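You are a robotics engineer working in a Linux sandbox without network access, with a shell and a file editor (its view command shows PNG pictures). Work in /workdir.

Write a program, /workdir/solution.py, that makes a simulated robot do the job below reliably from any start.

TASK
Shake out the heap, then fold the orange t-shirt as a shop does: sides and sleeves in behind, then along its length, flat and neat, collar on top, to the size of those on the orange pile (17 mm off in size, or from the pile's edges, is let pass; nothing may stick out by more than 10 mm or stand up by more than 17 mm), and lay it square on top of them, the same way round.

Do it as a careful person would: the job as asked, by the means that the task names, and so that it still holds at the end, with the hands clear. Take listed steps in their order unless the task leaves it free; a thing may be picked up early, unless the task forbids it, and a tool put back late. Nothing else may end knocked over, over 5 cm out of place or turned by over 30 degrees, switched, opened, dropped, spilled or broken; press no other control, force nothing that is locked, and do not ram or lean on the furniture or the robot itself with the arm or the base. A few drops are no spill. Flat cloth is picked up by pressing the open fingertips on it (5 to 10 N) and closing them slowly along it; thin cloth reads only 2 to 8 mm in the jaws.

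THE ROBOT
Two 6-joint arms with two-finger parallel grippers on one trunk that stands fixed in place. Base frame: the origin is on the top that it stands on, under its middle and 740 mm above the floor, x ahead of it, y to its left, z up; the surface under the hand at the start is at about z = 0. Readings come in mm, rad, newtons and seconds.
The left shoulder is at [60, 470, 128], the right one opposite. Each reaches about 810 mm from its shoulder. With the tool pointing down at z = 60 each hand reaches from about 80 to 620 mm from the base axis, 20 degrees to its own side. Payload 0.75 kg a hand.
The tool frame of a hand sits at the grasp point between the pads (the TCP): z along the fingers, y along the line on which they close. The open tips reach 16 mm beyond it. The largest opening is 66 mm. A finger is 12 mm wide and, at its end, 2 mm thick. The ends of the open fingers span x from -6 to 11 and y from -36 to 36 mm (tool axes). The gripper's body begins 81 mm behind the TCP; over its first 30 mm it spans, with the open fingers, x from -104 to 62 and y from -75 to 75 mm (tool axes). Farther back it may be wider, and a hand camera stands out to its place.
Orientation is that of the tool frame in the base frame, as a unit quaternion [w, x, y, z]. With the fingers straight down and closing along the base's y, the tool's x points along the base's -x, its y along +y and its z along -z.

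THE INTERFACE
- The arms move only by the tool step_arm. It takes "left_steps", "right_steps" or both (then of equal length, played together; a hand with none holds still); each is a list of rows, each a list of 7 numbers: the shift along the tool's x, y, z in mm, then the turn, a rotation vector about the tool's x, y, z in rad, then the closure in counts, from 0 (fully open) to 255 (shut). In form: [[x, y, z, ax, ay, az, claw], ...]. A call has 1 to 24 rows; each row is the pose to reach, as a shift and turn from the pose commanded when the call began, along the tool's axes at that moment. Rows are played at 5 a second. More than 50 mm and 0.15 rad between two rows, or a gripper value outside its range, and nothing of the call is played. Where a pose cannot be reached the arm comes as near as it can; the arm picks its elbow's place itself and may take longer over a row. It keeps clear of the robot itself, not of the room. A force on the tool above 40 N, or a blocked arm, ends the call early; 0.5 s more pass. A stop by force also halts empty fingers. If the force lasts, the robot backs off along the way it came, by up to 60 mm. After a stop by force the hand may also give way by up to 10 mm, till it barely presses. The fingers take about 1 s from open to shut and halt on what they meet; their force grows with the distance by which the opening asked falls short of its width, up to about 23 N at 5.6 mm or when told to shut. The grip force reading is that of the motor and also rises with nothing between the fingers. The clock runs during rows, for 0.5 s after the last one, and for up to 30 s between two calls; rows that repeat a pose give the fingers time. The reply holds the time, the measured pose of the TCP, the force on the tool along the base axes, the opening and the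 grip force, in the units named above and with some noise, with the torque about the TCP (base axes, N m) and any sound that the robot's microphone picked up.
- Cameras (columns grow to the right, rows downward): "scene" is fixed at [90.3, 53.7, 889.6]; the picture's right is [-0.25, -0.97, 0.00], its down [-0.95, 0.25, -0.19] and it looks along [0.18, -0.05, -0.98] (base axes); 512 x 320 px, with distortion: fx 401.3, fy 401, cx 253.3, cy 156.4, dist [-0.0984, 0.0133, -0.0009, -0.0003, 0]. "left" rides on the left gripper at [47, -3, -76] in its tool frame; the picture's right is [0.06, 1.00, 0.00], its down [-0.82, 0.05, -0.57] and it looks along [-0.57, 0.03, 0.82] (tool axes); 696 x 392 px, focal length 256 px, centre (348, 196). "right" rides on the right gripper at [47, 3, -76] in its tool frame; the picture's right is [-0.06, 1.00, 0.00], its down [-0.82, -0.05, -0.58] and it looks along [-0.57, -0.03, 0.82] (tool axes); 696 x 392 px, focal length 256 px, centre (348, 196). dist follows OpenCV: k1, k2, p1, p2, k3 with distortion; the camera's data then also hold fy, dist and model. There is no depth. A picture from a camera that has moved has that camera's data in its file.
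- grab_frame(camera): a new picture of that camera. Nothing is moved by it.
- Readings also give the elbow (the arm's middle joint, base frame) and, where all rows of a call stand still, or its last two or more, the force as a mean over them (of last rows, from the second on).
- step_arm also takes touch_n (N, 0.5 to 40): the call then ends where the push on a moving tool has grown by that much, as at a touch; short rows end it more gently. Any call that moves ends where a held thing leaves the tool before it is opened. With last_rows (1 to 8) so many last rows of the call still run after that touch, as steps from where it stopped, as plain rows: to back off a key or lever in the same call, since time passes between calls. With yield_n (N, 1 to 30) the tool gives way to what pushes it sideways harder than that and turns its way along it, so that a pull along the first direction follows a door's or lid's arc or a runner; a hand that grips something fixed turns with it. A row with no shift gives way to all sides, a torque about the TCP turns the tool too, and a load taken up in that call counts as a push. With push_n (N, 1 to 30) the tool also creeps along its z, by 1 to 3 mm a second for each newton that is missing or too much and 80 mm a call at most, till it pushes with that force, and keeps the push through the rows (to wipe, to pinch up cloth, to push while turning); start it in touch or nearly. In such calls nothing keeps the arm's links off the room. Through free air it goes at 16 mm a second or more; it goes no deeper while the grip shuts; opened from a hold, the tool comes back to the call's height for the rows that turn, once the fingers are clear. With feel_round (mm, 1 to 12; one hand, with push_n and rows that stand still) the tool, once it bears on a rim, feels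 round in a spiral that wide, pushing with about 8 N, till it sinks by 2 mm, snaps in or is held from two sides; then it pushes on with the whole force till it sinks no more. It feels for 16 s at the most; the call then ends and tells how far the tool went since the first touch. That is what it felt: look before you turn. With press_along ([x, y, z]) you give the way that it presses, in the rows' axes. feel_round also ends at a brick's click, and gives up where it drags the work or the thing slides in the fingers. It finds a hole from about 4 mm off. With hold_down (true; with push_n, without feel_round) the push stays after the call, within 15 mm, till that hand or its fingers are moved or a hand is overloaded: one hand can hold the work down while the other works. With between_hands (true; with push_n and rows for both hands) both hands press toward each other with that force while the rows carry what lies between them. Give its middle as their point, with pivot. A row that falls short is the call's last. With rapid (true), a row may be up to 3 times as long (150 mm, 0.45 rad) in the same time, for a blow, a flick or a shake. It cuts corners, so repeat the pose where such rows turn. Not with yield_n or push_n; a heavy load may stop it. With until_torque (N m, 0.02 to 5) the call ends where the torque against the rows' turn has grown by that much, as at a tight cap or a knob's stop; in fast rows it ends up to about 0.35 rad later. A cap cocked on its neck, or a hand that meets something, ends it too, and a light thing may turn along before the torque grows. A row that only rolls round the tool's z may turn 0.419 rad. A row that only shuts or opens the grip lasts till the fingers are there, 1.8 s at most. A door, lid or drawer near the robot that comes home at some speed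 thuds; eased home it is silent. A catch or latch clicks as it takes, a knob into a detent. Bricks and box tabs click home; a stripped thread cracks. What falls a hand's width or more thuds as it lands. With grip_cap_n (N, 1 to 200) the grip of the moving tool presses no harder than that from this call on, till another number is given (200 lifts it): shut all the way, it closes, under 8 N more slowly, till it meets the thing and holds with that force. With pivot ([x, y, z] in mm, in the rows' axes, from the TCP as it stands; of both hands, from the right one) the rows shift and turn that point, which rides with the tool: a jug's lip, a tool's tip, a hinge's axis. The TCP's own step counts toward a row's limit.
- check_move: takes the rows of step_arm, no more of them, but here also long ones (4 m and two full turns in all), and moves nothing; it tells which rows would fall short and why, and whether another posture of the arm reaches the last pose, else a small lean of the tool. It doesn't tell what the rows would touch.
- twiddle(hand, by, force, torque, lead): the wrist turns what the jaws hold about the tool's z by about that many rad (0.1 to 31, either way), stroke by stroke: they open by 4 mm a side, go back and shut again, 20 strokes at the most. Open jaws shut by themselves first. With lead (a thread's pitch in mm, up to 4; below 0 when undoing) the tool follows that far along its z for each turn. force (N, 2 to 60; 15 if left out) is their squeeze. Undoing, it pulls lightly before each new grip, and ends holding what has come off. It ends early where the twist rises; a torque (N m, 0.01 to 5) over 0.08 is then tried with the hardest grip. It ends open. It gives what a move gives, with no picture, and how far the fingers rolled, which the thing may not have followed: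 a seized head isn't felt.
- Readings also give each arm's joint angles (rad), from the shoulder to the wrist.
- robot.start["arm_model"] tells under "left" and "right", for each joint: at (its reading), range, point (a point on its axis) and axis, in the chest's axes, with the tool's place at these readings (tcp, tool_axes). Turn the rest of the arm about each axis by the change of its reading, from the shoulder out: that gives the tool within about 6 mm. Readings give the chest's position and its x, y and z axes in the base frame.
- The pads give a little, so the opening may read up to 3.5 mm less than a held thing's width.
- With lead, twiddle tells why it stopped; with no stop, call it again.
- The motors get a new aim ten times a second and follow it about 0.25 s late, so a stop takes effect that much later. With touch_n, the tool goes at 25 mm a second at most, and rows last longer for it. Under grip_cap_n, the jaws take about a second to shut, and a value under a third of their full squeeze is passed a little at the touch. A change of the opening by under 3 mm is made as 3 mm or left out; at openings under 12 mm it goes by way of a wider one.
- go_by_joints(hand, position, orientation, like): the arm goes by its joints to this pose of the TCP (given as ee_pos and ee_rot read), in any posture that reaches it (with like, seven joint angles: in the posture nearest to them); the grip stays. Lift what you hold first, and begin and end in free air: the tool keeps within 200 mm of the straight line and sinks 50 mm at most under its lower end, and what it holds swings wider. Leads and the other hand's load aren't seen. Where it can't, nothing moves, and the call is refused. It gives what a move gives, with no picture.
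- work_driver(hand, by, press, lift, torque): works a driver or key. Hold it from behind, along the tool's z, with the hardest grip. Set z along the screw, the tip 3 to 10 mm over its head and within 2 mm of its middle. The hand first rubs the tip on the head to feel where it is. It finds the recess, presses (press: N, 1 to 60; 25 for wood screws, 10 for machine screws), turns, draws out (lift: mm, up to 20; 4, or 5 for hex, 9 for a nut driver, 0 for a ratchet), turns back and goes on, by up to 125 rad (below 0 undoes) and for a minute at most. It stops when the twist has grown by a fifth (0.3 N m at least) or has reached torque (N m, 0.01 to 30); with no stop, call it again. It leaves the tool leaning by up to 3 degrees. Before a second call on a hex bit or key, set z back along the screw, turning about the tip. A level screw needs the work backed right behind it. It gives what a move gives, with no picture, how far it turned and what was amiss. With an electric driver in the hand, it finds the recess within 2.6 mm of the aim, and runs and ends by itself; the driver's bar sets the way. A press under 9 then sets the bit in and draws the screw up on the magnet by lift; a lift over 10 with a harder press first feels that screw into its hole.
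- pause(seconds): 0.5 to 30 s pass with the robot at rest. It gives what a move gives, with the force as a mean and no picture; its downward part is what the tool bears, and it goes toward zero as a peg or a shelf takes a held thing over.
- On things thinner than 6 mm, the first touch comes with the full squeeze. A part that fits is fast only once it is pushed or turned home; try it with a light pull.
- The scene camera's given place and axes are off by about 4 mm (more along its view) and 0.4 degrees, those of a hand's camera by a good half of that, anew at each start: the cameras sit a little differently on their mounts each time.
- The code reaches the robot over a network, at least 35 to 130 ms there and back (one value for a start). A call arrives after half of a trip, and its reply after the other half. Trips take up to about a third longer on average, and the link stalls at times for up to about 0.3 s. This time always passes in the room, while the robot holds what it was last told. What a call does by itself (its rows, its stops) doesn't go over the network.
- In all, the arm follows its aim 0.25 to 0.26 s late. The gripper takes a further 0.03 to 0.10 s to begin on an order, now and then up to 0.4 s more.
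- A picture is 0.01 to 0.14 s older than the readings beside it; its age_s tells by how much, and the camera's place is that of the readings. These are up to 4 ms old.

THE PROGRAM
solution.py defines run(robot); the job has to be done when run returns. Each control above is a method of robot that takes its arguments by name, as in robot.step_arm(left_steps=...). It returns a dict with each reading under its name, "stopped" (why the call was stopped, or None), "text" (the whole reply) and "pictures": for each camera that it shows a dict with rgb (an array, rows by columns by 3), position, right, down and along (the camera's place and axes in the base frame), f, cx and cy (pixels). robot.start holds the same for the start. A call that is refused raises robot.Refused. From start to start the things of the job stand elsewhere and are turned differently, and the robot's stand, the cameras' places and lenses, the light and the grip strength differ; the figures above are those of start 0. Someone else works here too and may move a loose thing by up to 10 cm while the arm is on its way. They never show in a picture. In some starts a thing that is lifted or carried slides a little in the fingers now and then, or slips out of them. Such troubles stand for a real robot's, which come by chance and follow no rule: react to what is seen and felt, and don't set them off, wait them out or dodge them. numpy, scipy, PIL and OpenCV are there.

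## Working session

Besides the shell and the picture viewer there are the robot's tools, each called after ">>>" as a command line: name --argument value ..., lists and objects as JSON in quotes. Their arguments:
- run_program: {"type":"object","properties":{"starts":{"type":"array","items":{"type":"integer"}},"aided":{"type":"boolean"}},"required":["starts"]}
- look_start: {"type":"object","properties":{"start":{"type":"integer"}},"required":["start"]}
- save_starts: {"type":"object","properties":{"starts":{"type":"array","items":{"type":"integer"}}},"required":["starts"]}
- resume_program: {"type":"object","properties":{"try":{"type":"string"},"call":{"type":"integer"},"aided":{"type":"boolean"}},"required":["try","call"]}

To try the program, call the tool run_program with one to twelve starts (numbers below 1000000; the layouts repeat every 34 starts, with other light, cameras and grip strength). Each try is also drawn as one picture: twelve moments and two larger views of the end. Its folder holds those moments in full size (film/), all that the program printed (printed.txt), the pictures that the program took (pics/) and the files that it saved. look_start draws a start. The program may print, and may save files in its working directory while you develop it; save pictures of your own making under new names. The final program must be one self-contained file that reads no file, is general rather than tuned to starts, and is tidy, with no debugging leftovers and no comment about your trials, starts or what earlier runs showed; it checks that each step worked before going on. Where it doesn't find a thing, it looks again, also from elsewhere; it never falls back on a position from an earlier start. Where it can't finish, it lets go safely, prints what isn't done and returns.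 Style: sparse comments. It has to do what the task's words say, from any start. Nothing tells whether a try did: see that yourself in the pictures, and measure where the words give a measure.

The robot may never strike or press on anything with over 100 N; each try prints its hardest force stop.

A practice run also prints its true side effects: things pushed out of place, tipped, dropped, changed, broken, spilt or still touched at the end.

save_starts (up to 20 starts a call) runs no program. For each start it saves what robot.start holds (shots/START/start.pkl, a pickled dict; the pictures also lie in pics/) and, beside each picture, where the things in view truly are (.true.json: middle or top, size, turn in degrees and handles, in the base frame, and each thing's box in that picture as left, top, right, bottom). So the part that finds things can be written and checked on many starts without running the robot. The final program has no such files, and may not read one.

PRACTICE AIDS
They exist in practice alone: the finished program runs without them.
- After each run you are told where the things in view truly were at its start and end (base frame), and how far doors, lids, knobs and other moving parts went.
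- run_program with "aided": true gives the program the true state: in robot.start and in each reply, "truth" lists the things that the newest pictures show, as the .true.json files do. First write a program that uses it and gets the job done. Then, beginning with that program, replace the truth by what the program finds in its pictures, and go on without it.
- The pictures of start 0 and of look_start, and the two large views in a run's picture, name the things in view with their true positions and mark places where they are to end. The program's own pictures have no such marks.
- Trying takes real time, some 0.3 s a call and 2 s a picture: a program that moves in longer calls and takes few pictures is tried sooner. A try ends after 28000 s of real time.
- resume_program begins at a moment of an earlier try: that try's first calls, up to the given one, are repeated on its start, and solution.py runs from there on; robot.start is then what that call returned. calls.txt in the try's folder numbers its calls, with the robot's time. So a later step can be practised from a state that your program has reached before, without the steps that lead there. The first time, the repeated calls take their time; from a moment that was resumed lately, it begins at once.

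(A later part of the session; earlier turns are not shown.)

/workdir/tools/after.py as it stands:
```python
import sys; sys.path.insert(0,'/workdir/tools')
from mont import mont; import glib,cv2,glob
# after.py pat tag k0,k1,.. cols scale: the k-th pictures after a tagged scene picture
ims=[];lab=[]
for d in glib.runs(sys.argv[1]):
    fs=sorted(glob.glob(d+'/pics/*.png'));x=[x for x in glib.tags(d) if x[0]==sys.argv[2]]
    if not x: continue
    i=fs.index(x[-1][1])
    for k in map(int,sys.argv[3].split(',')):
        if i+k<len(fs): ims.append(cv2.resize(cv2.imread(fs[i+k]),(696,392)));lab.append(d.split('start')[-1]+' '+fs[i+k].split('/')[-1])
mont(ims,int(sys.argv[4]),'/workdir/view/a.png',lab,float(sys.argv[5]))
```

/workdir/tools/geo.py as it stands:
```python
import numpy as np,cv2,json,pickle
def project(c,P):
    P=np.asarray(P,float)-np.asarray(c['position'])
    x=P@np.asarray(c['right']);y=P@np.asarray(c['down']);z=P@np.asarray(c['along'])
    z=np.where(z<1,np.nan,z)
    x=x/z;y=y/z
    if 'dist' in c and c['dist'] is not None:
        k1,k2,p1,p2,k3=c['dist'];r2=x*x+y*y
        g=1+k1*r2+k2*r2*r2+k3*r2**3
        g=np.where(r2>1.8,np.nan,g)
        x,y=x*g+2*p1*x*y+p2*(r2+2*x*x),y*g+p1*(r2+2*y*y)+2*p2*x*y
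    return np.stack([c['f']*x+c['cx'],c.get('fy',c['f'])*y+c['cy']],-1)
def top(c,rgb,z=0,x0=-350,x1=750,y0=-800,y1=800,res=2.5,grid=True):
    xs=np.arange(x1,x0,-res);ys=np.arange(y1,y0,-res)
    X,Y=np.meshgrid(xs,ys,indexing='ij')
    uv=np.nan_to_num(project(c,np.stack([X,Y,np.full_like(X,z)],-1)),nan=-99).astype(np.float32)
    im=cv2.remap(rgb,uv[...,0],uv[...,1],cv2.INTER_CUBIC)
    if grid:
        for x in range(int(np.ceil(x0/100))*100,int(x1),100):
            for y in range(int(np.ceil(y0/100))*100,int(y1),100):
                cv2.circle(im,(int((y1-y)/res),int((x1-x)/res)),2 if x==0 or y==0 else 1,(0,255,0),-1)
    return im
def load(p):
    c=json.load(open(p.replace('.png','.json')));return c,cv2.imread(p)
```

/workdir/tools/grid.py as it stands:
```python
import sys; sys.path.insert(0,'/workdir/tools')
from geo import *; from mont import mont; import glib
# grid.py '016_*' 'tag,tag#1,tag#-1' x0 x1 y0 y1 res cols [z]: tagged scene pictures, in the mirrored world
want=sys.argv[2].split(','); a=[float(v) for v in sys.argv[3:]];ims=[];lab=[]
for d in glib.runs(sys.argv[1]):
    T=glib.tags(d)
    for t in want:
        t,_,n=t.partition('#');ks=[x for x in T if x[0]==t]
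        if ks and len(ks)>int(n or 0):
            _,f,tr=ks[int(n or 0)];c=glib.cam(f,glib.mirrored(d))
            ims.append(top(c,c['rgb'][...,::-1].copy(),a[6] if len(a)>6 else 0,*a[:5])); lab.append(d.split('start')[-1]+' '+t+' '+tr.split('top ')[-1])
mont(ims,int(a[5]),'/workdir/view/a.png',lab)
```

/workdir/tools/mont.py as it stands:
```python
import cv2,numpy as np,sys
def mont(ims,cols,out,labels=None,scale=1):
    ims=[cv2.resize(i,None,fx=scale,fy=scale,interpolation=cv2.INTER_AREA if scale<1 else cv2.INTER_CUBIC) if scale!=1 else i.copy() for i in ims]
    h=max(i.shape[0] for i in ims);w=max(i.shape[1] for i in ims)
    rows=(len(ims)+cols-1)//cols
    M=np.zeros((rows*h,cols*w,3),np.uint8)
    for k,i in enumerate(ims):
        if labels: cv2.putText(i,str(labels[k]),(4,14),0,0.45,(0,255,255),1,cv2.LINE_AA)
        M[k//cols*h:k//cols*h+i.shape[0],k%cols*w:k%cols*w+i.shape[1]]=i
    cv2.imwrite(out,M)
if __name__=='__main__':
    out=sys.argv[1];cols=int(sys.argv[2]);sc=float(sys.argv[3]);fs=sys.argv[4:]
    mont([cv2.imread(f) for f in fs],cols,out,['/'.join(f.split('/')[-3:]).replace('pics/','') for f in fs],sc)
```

View /workdir/view/b.png

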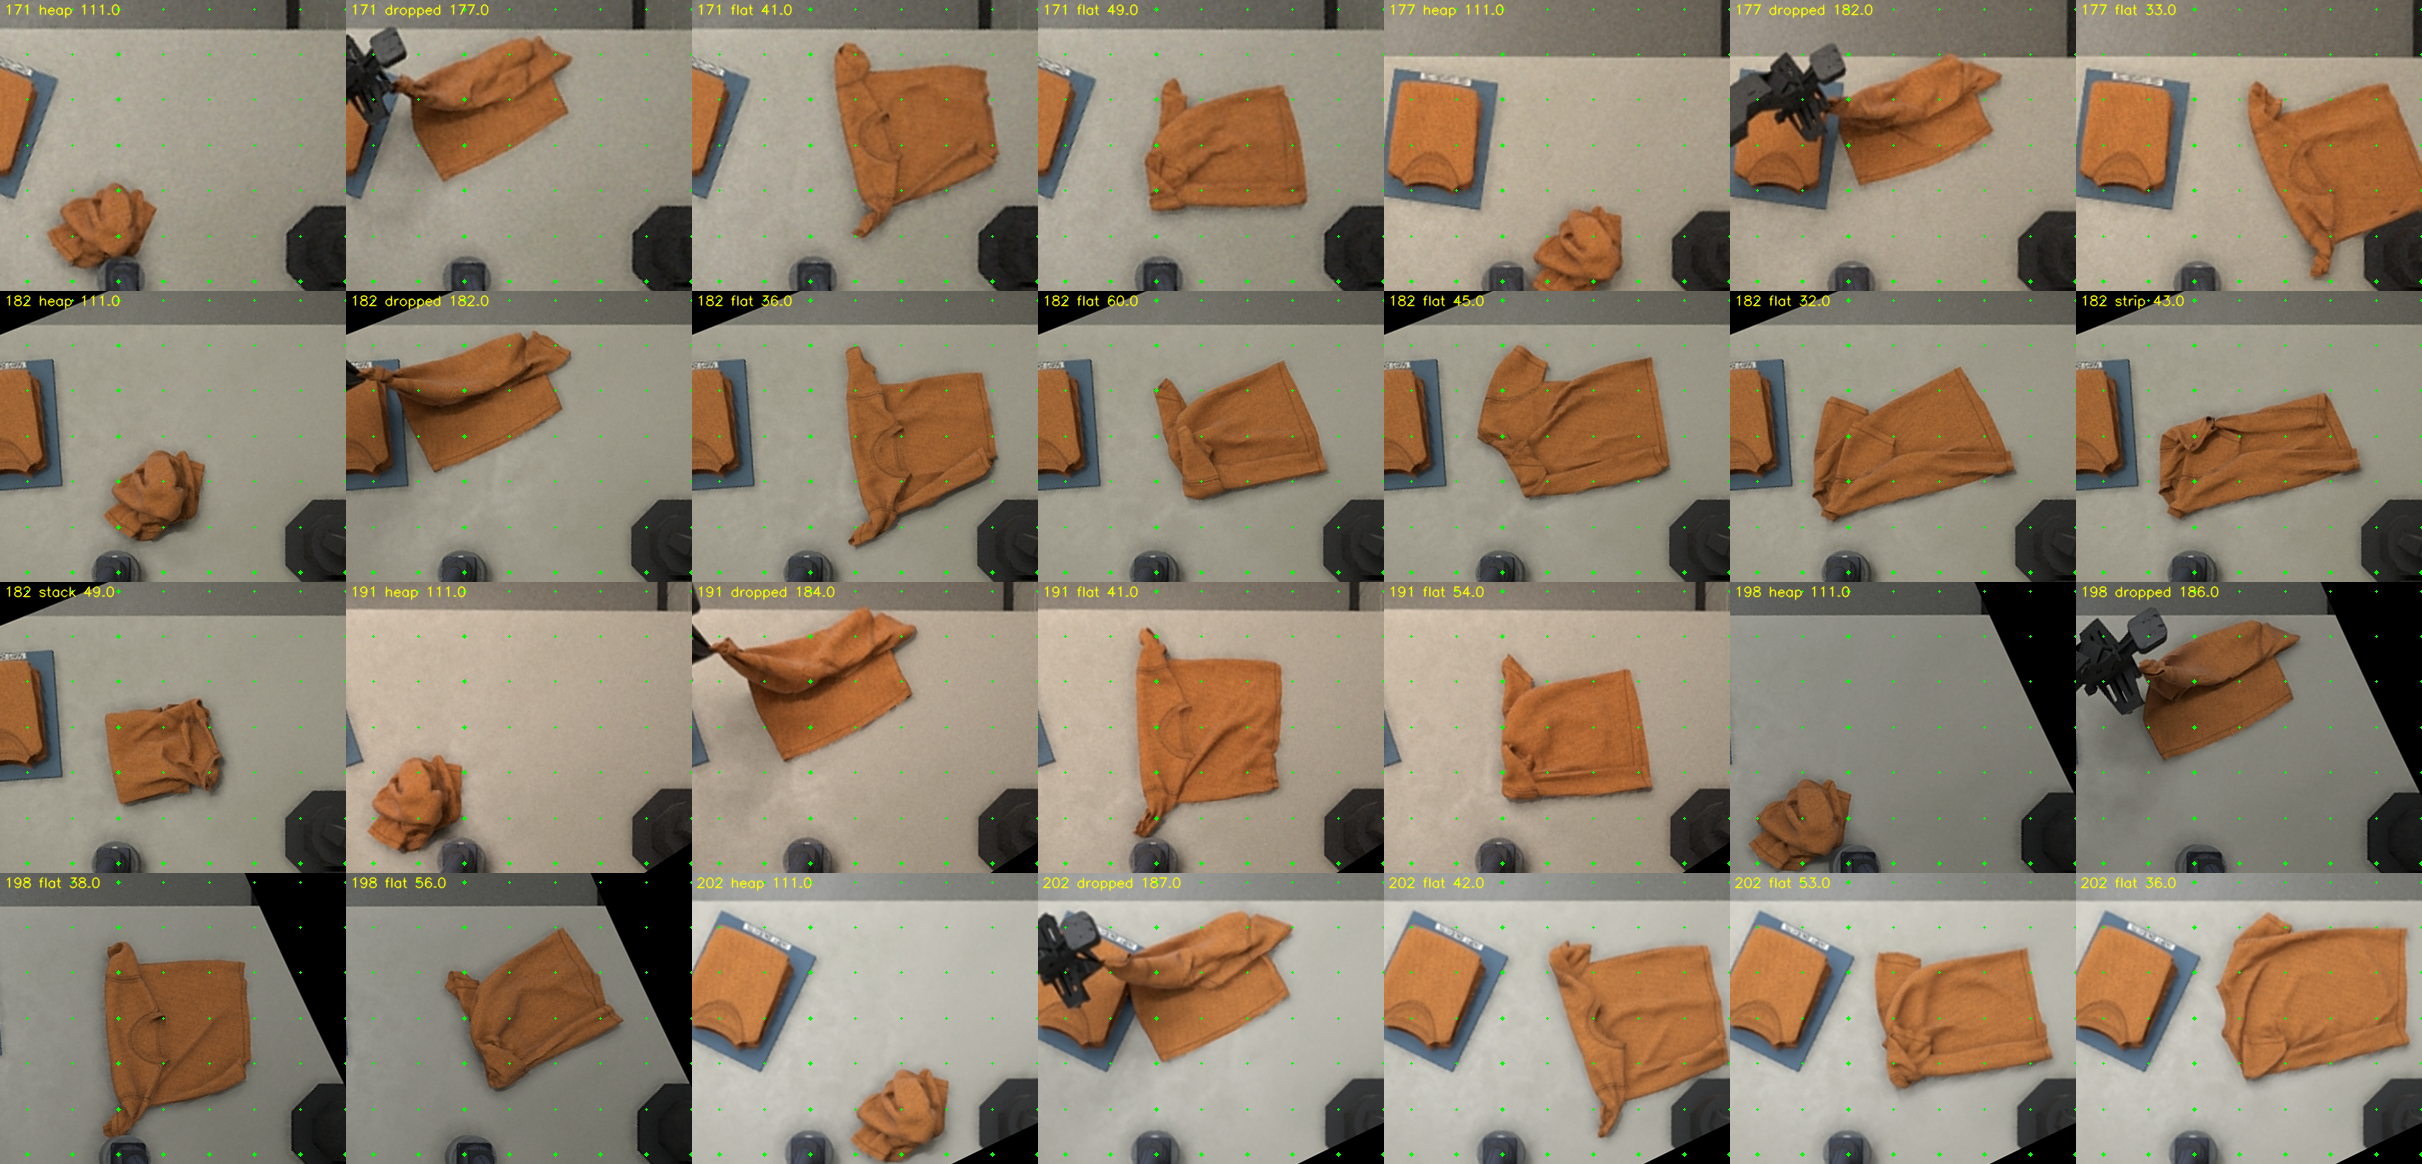

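View /workdir/view/a.png

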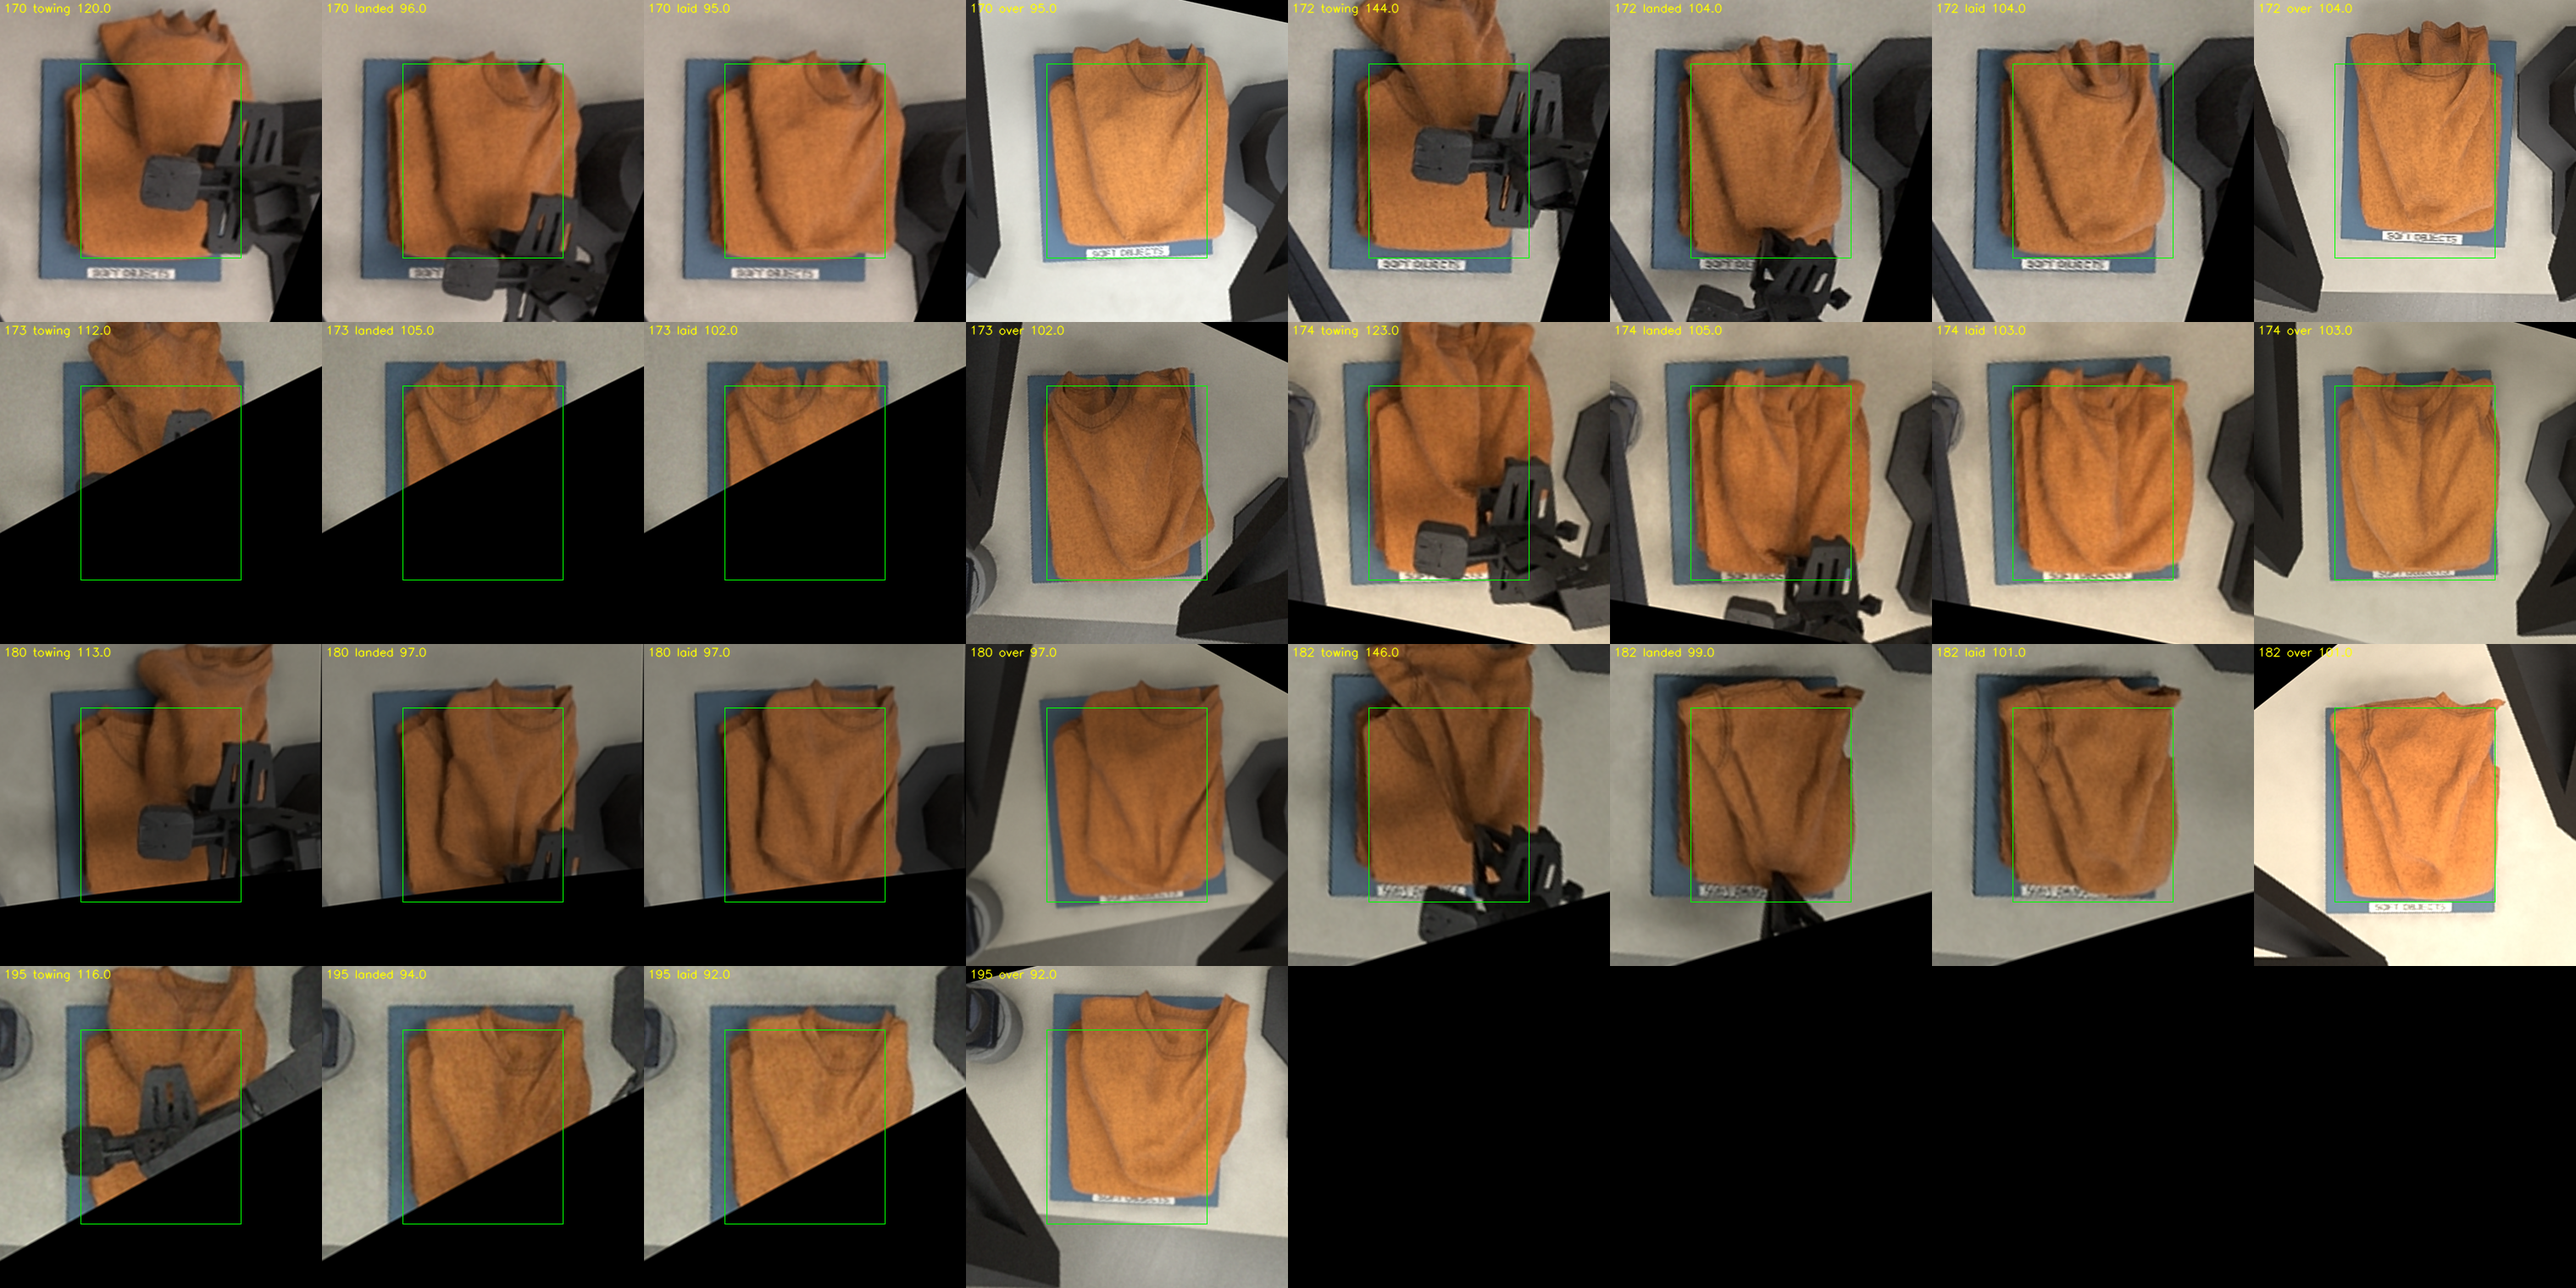

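```bash
cd /workdir && for n in 170 173 195; do echo "#### $n"; awk '/== strip/{p=1} p' runs/022_start$n/log.txt | grep -v -e truth -e strain -e '^\[t' | cut -c1-170; done; ls runs/022_start195/film; python3 tools/after.py '022_start170,022_start174,022_start180,022_start195' ready 1,2 4 0.8
```

```text
#### 170
== strip 8
strip 432 181 order 0 drag 250 cost 33
    align left [ 5. 12.] rim 1.8
    align right [ 2. 10.] rim 1.0
GRIP left op 3.4 in 21 side 0
GRIP right op 3.4 in 18 side 0
held [[405.0, 69.0], [394.0, -71.0]]
== dragged 9
moved [259.  15.] 0.004
== folded 10
pile hand [103. 255.] 0.041 scene [ 90. 250.] 0.09 0.94
== stack 12
stack 239 197 [219.  90.] -2.92
tow run 80 lead 90 via [75 75] facing 0 cost 86
    sight [ -6. 242.  58.] [21. 18.]
== ready 13
    align left [ 5. 12.] rim None
GRIP left op 3.4 in 23 side 2
== towing 14
    tail [ 63. -93.] frame [ 62. 253.] -1.481
== landed 15
== laid 16
over [29. 16. -8. -3.]
== end 17
#### 173
== strip 8
strip 424 197 order 0 drag 210 cost 32
    align left [4. 0.] rim None
    align right [-2. 12.] rim 1.3
GRIP left op 2.5 in 21 side 3
GRIP right op 4.0 in 18 side 1
held [[378.0, 73.0], [395.0, -77.0]]
== dragged 9
moved [224.  -7.] -0.064
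== folded 10
pile hand [135. 191.] -0.155 scene [139. 203.] -0.118 0.42
== stack 12
stack 236 204 [307.  11.] -3.04
tow run 170 lead 90 via [   0 -150] facing 0 cost 94
    sight [ 41. 206.  58.] [18. 30.]
== ready 13
    align left [6. 4.] rim -3.7
GRIP left op 3.8 in 23 side 3
== towing 14
    tail [  39. -126.] frame [195. 187.] 4.557
== towing 15
    tail [ 64. -92.] frame [109. 195.] 4.557
== landed 16
== laid 17
over [16.  5. -9. 15.]
== end 18
#### 195
== strip 8
strip 428 189 order 0 drag 290 cost 27
    align left [2. 4.] rim -0.5
    align right [ 4. -6.] rim 0.6
GRIP left op 1.6 in 17 side 0
GRIP right op 3.8 in 19 side 0
held [[412.0, 73.0], [379.0, -76.0]]
== dragged 9
moved [308.  -4.] 0.041
== folded 10
pile hand [-59. 229.] -0.044 scene [-85. 218.] -0.112 0.64
== stack 12
stack 233 213 [160. 174.] -2.94
tow run 80 lead 160 via [75  0] facing 0 cost 59
    sight [-184.  230.   68.] [10. -8.]
== ready 13
    align left [ 4. -4.] rim 0.8
GRIP left op 7.3 in 20 side -1
== towing 14
    tail [ 62. -81.] frame [-109.  227.] 4.601
== landed 15
== laid 16
over [32.  6. -6.  6.]
== end 17
00_0s.png
01_15s.png
02_28s.png
03_40s.png
04_63s.png
05_81s.png
06_100s.png
07_125s.png
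08_151s.png
09_161s.png
10_190s.png
11_211s.png
```

View /workdir/view/a.png

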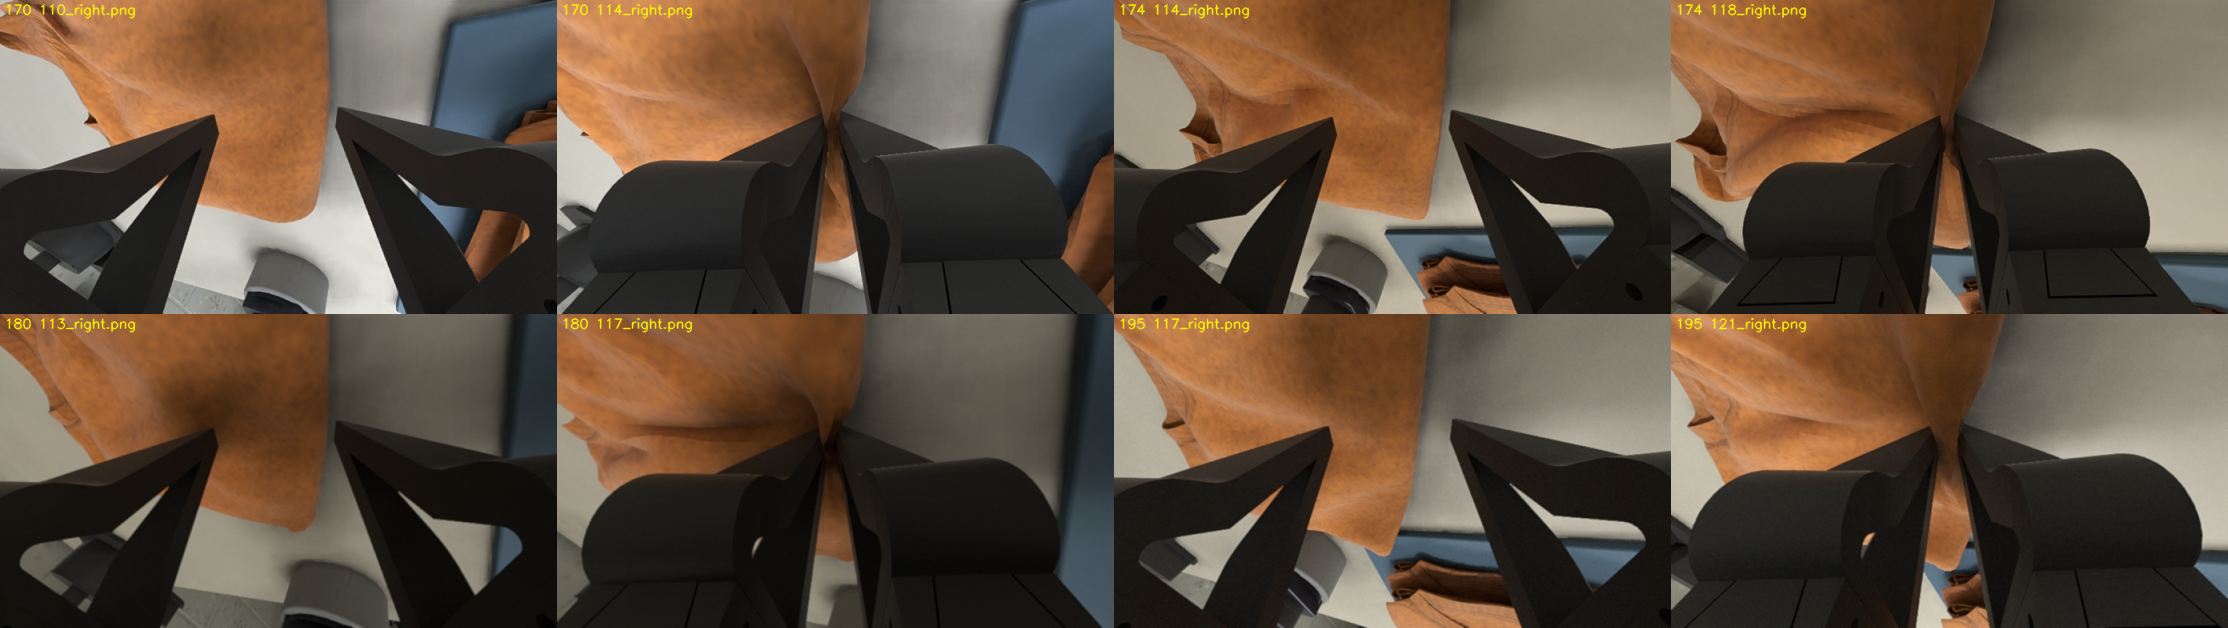

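```bash
cd /workdir && python3 - <<'E'
import sys; sys.path.insert(0,'tools')
import cv2,glob
from mont import mont
ims=[];lab=[]
for n in (170,174,195):
    fs=sorted(glob.glob(f'runs/022_start{n}/film/*.png'))
    for f in fs[-3:]:
        ims.append(cv2.imread(f));lab.append(f[9:])
print(ims[0].shape)
mont(ims,3,'view/a.png',lab)
print(cv2.imread('runs/022_start170/film.png').shape)
E
```

```text
(400, 640, 3)
(1000, 1280, 3)
```

View /workdir/runs/022_start170/film.png

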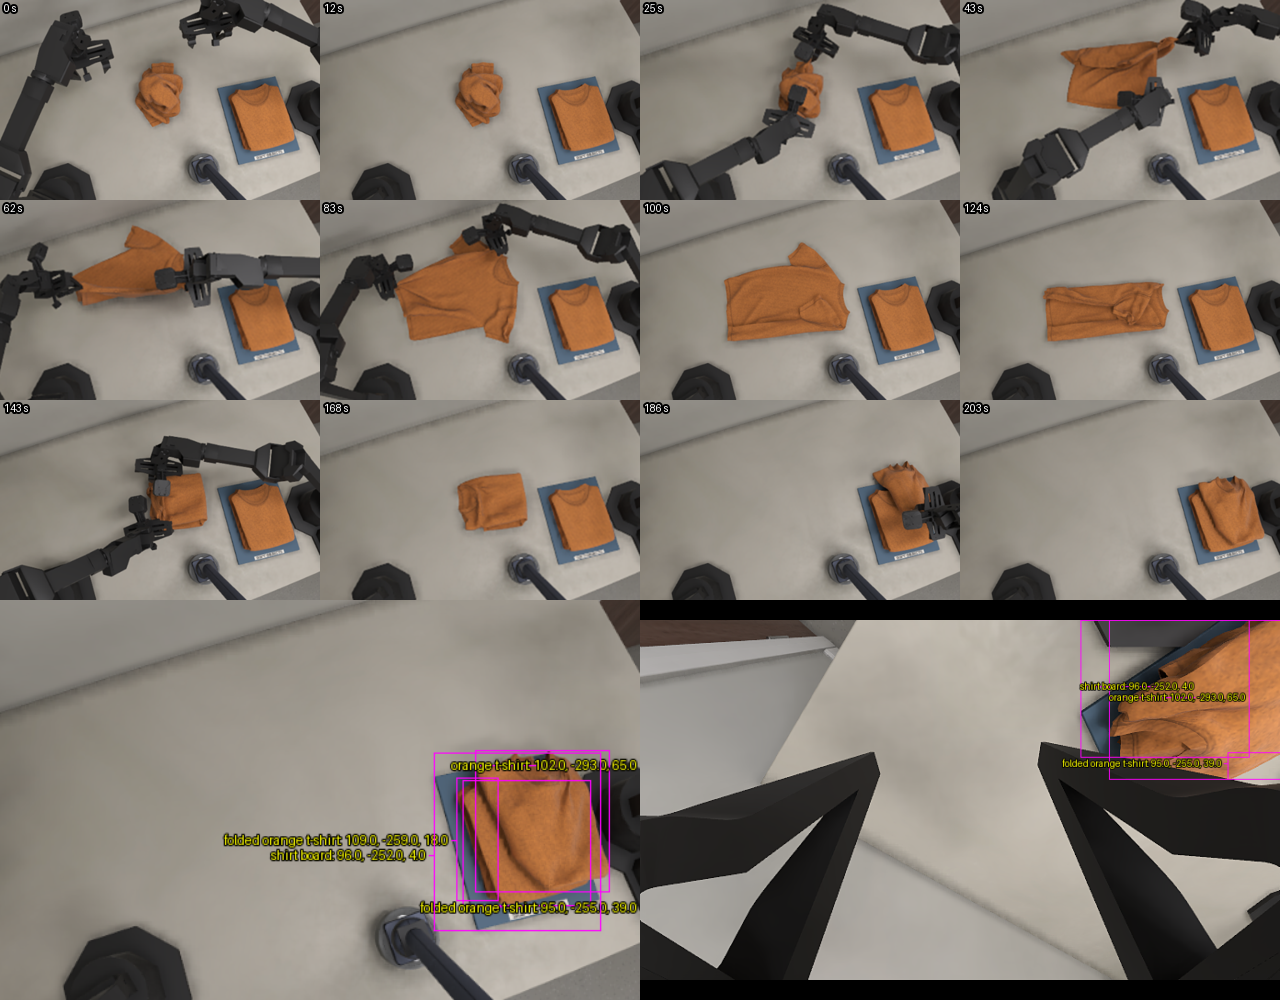

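```bash
cd /workdir && python3 tools/grid.py '022_start170,022_start172,022_start173,022_start174,022_start180,022_start195' 'strip,dragged,folded,stack' 60 470 -360 200 1.0 4 15
```

```text
(no output)
```

View /workdir/view/a.png

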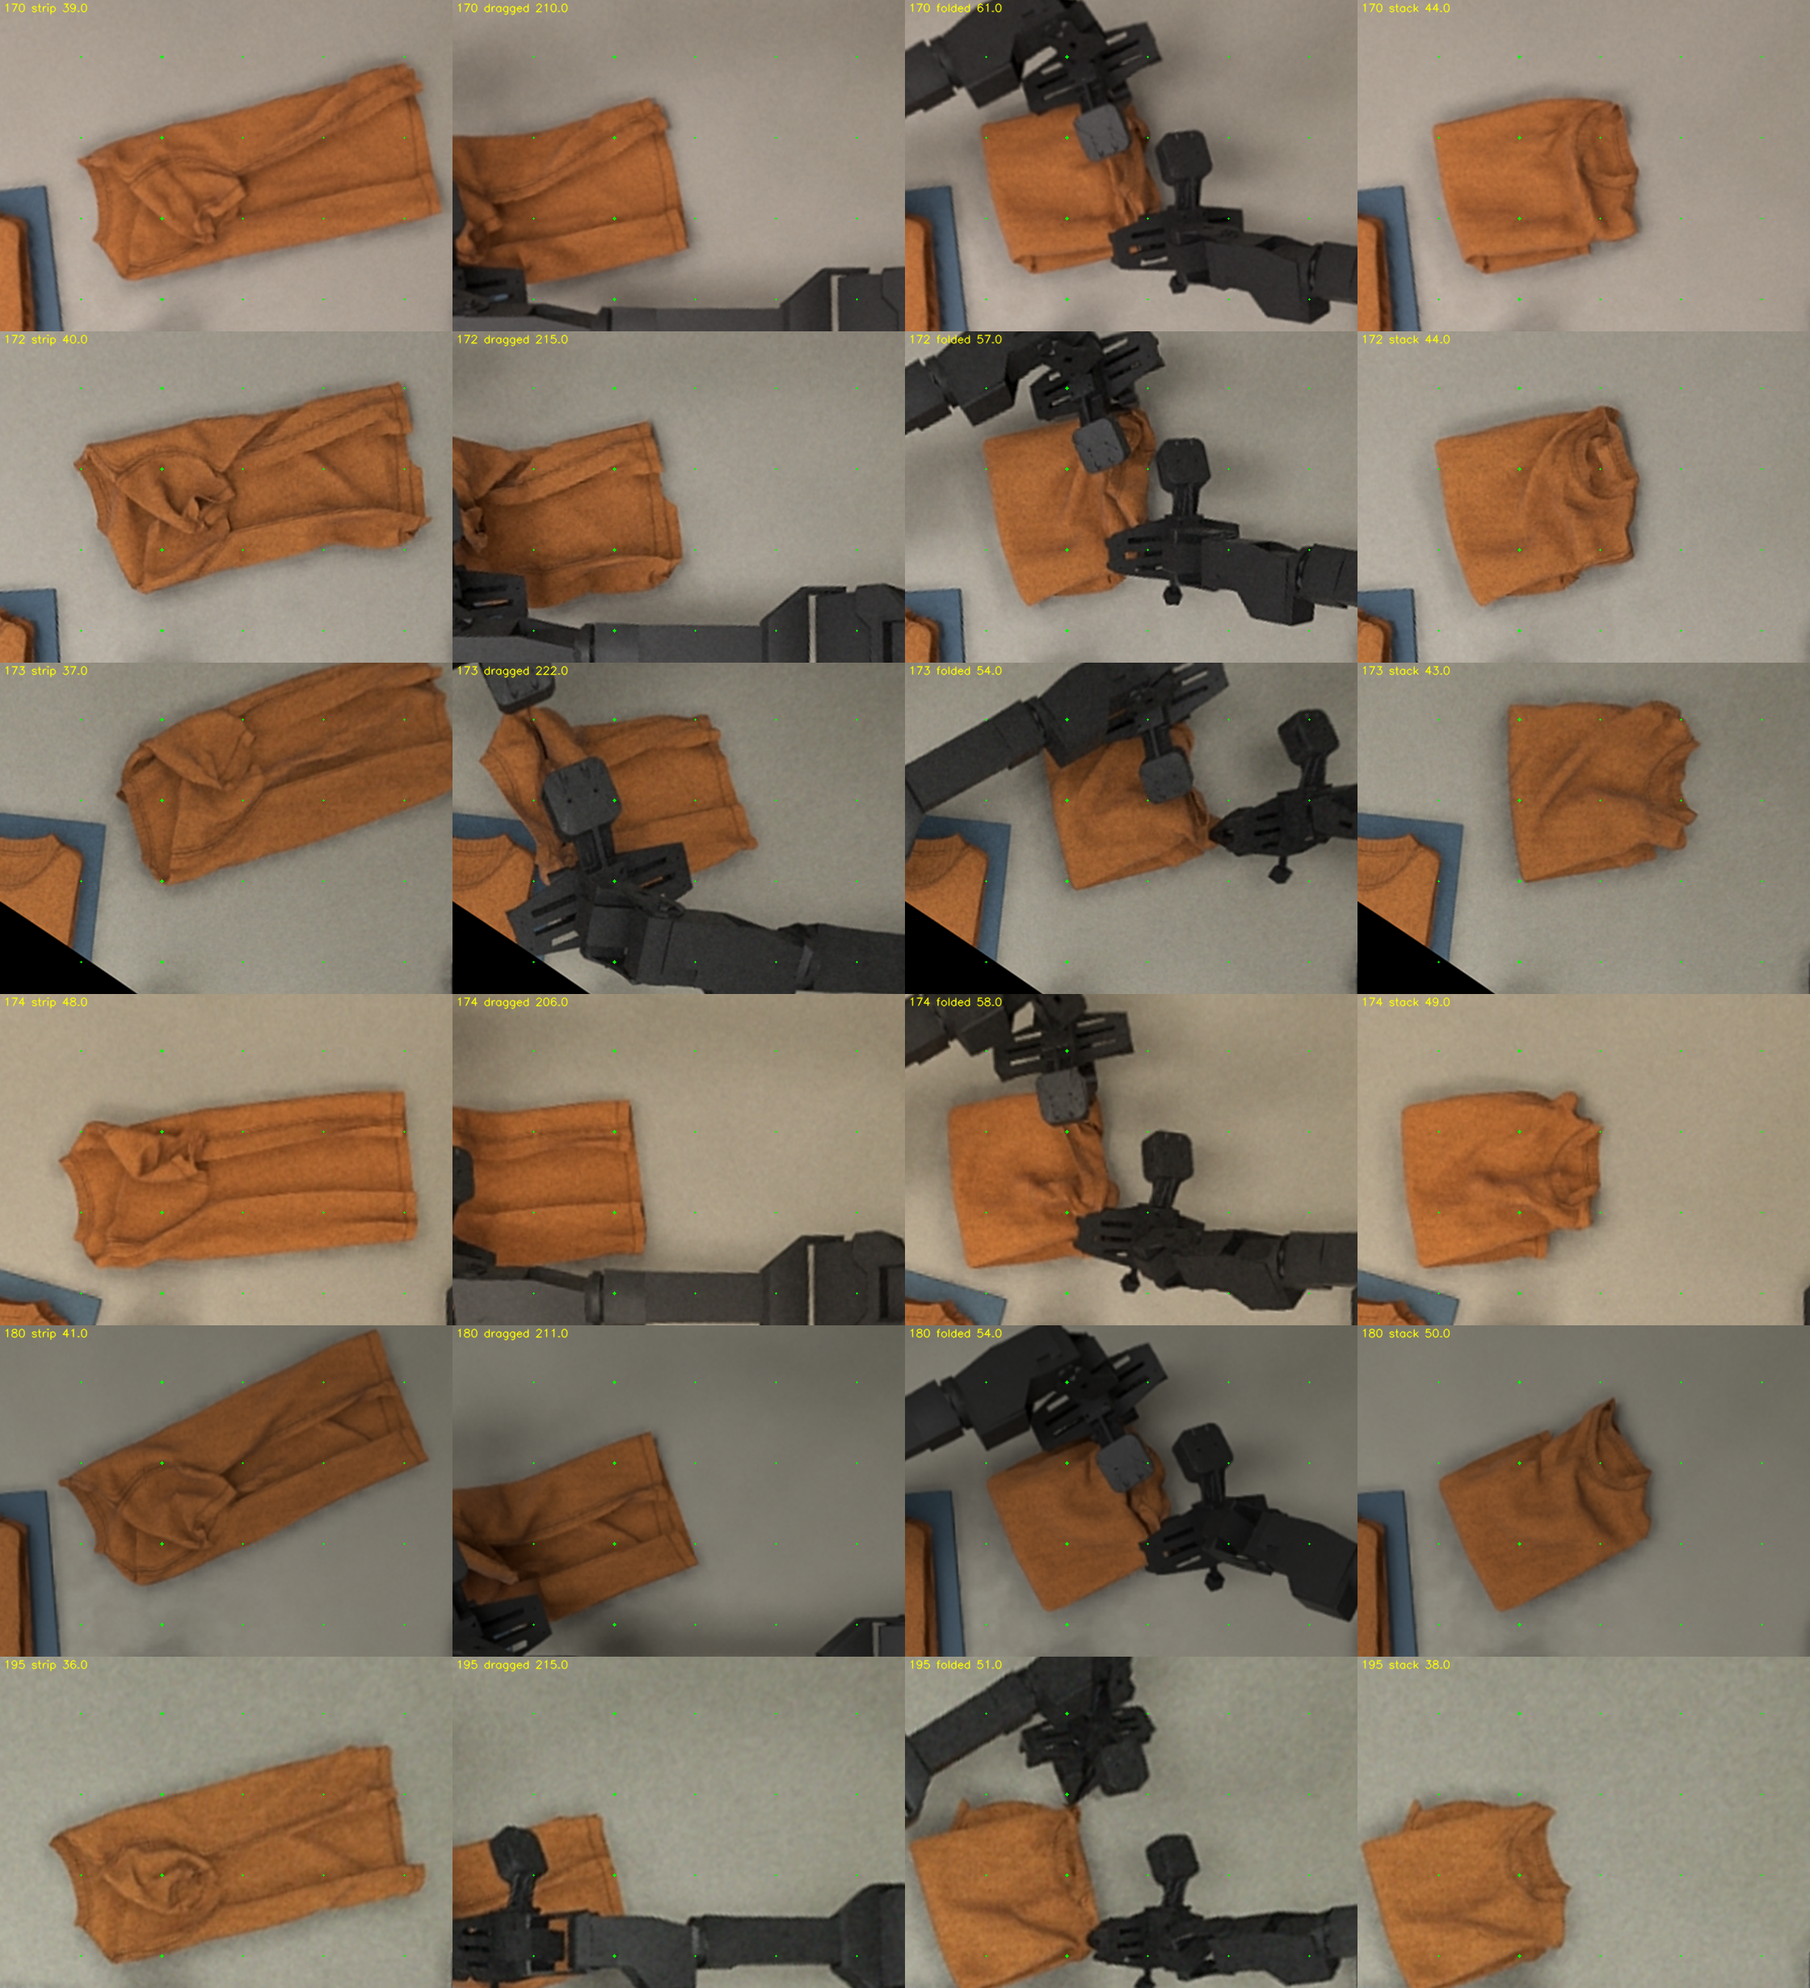

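```bash
cd /workdir && python3 tools/grid.py '020_start103,020_start107,020_start114,020_start123,020_start124,020_start102,020_start104,020_start105' 'dropped,flat#0,flat#1' 20 620 -360 420 2.2 6; diff <(sed -n '/def shake_out/,/def flat_shirt/p' src/g_batch2/f_job.py) <(sed -n '/def shake_out/,/def flat_shirt/p' g/f_job.py); for n in 170 171 191; do echo "## $n"; awk '/== heap/{p=1} /== flat/{exit} p' runs/022_start$n/log.txt | grep -e truth -e GRIP -e '==' | cut -c1-150; done
```

```text
44c44
<         far, tilt = self.farthest_out(F, 270, 0, 305), 0.3
---
>         far, tilt = self.farthest_out(F, 270, (305, 460), (0, 470)), 0.3
## 170
== heap 4
    truth [[225,-17,1],[288,-54,1],[382,17,1],[214,-101,1],[382,-68,5]] open 0.21 top 111.0
    truth [[225,-17,1],[288,-54,1],[384,14,11],[213,-96,12],[382,-68,5]] open 0.19 top 110.0
    truth [[225,-17,1],[289,-53,1],[381,17,64],[211,-105,65],[383,-68,5]] open 0.2 top 109.0
GRIP left op 4.4 in 20 side -1
GRIP right op 2.7 in 18 side 3
    truth [[316,-212,116],[237,70,136],[205,131,419],[355,-293,422],[306,-74,312]] open 0.17 top 429.0
    truth [[317,-207,124],[215,73,146],[202,139,429],[353,-294,425],[292,-75,321]] open 0.16 top 438.0
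    truth [[307,-256,2],[222,41,10],[351,153,178],[507,-274,178],[445,-58,69]] open 0.47 top 188.0
    truth [[328,-242,2],[198,45,9],[353,154,178],[516,-192,13],[412,16,2]] open 0.51 top 187.0
    truth [[328,-242,2],[198,45,9],[353,154,178],[516,-192,13],[412,16,2]] open 0.51 top 187.0
== dropped 5
    truth [[328,-242,2],[198,45,9],[354,153,178],[516,-192,13],[412,16,2]] open 0.51 top 188.0
    truth [[329,-242,2],[206,50,8],[355,153,178],[516,-192,13],[412,16,2]] open 0.51 top 188.0
    truth [[329,-242,2],[208,37,19],[355,153,178],[515,-192,13],[412,16,2]] open 0.51 top 188.0
GRIP right op 2.7 in 12 side 1
    truth [[385,-375,223],[384,-332,501],[372,-18,413],[382,-249,28],[348,-50,177]] open 0.15 top 506.0
    truth [[361,-378,231],[385,-335,505],[364,-10,434],[395,-208,36],[346,-26,201]] open 0.14 top 511.0
    truth [[452,-340,2],[334,-287,171],[250,10,186],[571,-60,10],[357,76,2]] open 0.62 top 194.0
    truth [[454,-338,2],[224,-296,22],[115,-21,34],[552,-34,10],[321,75,2]] open 0.85 top 43.0
    truth [[454,-338,2],[222,-322,7],[93,-36,3],[552,-34,10],[322,77,2]] open 0.88 top 32.0
    truth [[454,-338,2],[222,-322,7],[93,-36,3],[552,-34,10],[322,77,2]] open 0.88 top 32.0
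    truth [[454,-338,2],[222,-322,7],[93,-36,3],[552,-34,10],[322,77,2]] open 0.88 top 32.0
## 171
== heap 4
    truth [[191,16,1],[119,29,1],[94,143,1],[145,-56,1],[39,80,5]] open 0.21 top 111.0
    truth [[191,15,1],[119,29,1],[92,140,2],[138,-58,1],[39,80,5]] open 0.2 top 111.0
    truth [[191,15,1],[120,31,1],[90,146,59],[149,-70,43],[39,80,5]] open 0.2 top 107.0
GRIP left op 3.2 in 18 side -1
GRIP right op 2.0 in 17 side 2
    truth [[364,-218,123],[258,60,118],[220,135,397],[377,-294,405],[305,-74,320]] open 0.17 top 435.0
    truth [[349,-213,130],[247,67,130],[216,144,406],[378,-294,407],[295,-73,329]] open 0.15 top 436.0
    truth [[349,-254,7],[253,42,5],[363,161,158],[526,-277,157],[441,-56,83]] open 0.41 top 186.0
    truth [[364,-223,9],[213,50,4],[364,162,158],[479,-213,1],[440,18,9]] open 0.48 top 177.0
    truth [[364,-223,9],[213,50,4],[365,161,158],[479,-213,1],[440,18,9]] open 0.47 top 177.0
== dropped 5
    truth [[364,-223,9],[213,50,4],[366,161,159],[479,-213,1],[440,18,9]] open 0.47 top 178.0
    truth [[364,-222,9],[228,54,12],[366,161,159],[478,-209,1],[435,21,7]] open 0.47 top 178.0
    truth [[365,-222,9],[227,47,29],[366,161,159],[478,-208,1],[434,22,7]] open 0.47 top 178.0
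GRIP right op 2.3 in 15 side 0
    truth [[404,-468,236],[409,-397,511],[360,-91,383],[424,-262,54],[408,-260,294]] open 0.17 top 520.0
    truth [[425,-478,238],[409,-397,514],[356,-84,410],[430,-218,58],[421,-230,299]] open 0.17 top 523.0
    truth [[445,-375,2],[269,-376,69],[131,-88,47],[510,-86,12],[319,-180,8]] open 0.61 top 75.0
    truth [[445,-376,2],[249,-381,36],[106,-91,9],[509,-85,12],[312,-178,13]] open 0.64 top 41.0
    truth [[445,-376,2],[296,-360,20],[102,-108,1],[509,-85,12],[313,-180,9]] open 0.64 top 41.0
    truth [[445,-376,2],[296,-360,20],[102,-108,1],[509,-85,12],[313,-180,9]] open 0.64 top 41.0
    truth [[445,-376,2],[296,-360,20],[102,-108,1],[509,-85,12],[313,-180,9]] open 0.64 top 41.0
## 191
== heap 4
    truth [[205,107,1],[133,92,1],[66,188,1],[190,24,1],[40,108,5]] open 0.21 top 111.0
    truth [[205,108,1],[133,92,1],[61,181,1],[188,27,12],[40,108,5]] open 0.19 top 111.0
    truth [[205,107,1],[133,94,1],[64,188,61],[186,22,66],[38,108,5]] open 0.2 top 108.0
GRIP left op 3.0 in 19 side 0
GRIP right op 3.0 in 20 side 1
    truth [[356,-212,119],[256,69,133],[219,123,405],[374,-297,425],[277,-96,311]] open 0.17 top 428.0
    truth [[340,-208,121],[236,69,137],[217,129,412],[372,-296,423],[286,-87,314]] open 0.16 top 436.0
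    truth [[347,-251,2],[252,45,4],[363,152,161],[524,-277,175],[436,-67,67]] open 0.42 top 185.0
    truth [[365,-222,7],[218,55,4],[364,152,161],[504,-206,15],[412,-6,13]] open 0.48 top 184.0
    truth [[365,-222,7],[218,55,4],[364,152,161],[504,-206,15],[412,-6,13]] open 0.48 top 184.0
== dropped 5
    truth [[365,-222,7],[218,55,4],[365,152,161],[504,-206,15],[412,-6,13]] open 0.48 top 184.0
    truth [[365,-220,8],[233,59,7],[365,152,161],[503,-200,15],[406,-1,6]] open 0.48 top 184.0
    truth [[365,-220,8],[231,50,24],[365,152,161],[503,-200,15],[405,-1,6]] open 0.48 top 184.0
GRIP right op 3.0 in 14 side 1
    truth [[344,-332,224],[337,-282,505],[326,18,400],[348,-157,56],[355,-160,294]] open 0.14 top 512.0
    truth [[326,-345,228],[339,-283,507],[319,26,417],[364,-128,69],[340,-142,303]] open 0.15 top 514.0
    truth [[425,-285,2],[278,-237,147],[194,58,146],[508,-1,8],[315,-75,14]] open 0.5 top 170.0
    truth [[419,-267,2],[176,-242,21],[67,38,12],[485,16,14],[280,-71,6]] open 0.64 top 41.0
    truth [[419,-267,2],[164,-263,2],[65,30,1],[485,16,14],[281,-72,6]] open 0.66 top 41.0
    truth [[419,-267,2],[165,-263,2],[65,30,1],[485,16,14],[281,-72,6]] open 0.66 top 41.0
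    truth [[419,-267,2],[165,-263,2],[65,30,1],[485,16,14],[281,-72,6]] open 0.66 top 41.0
```

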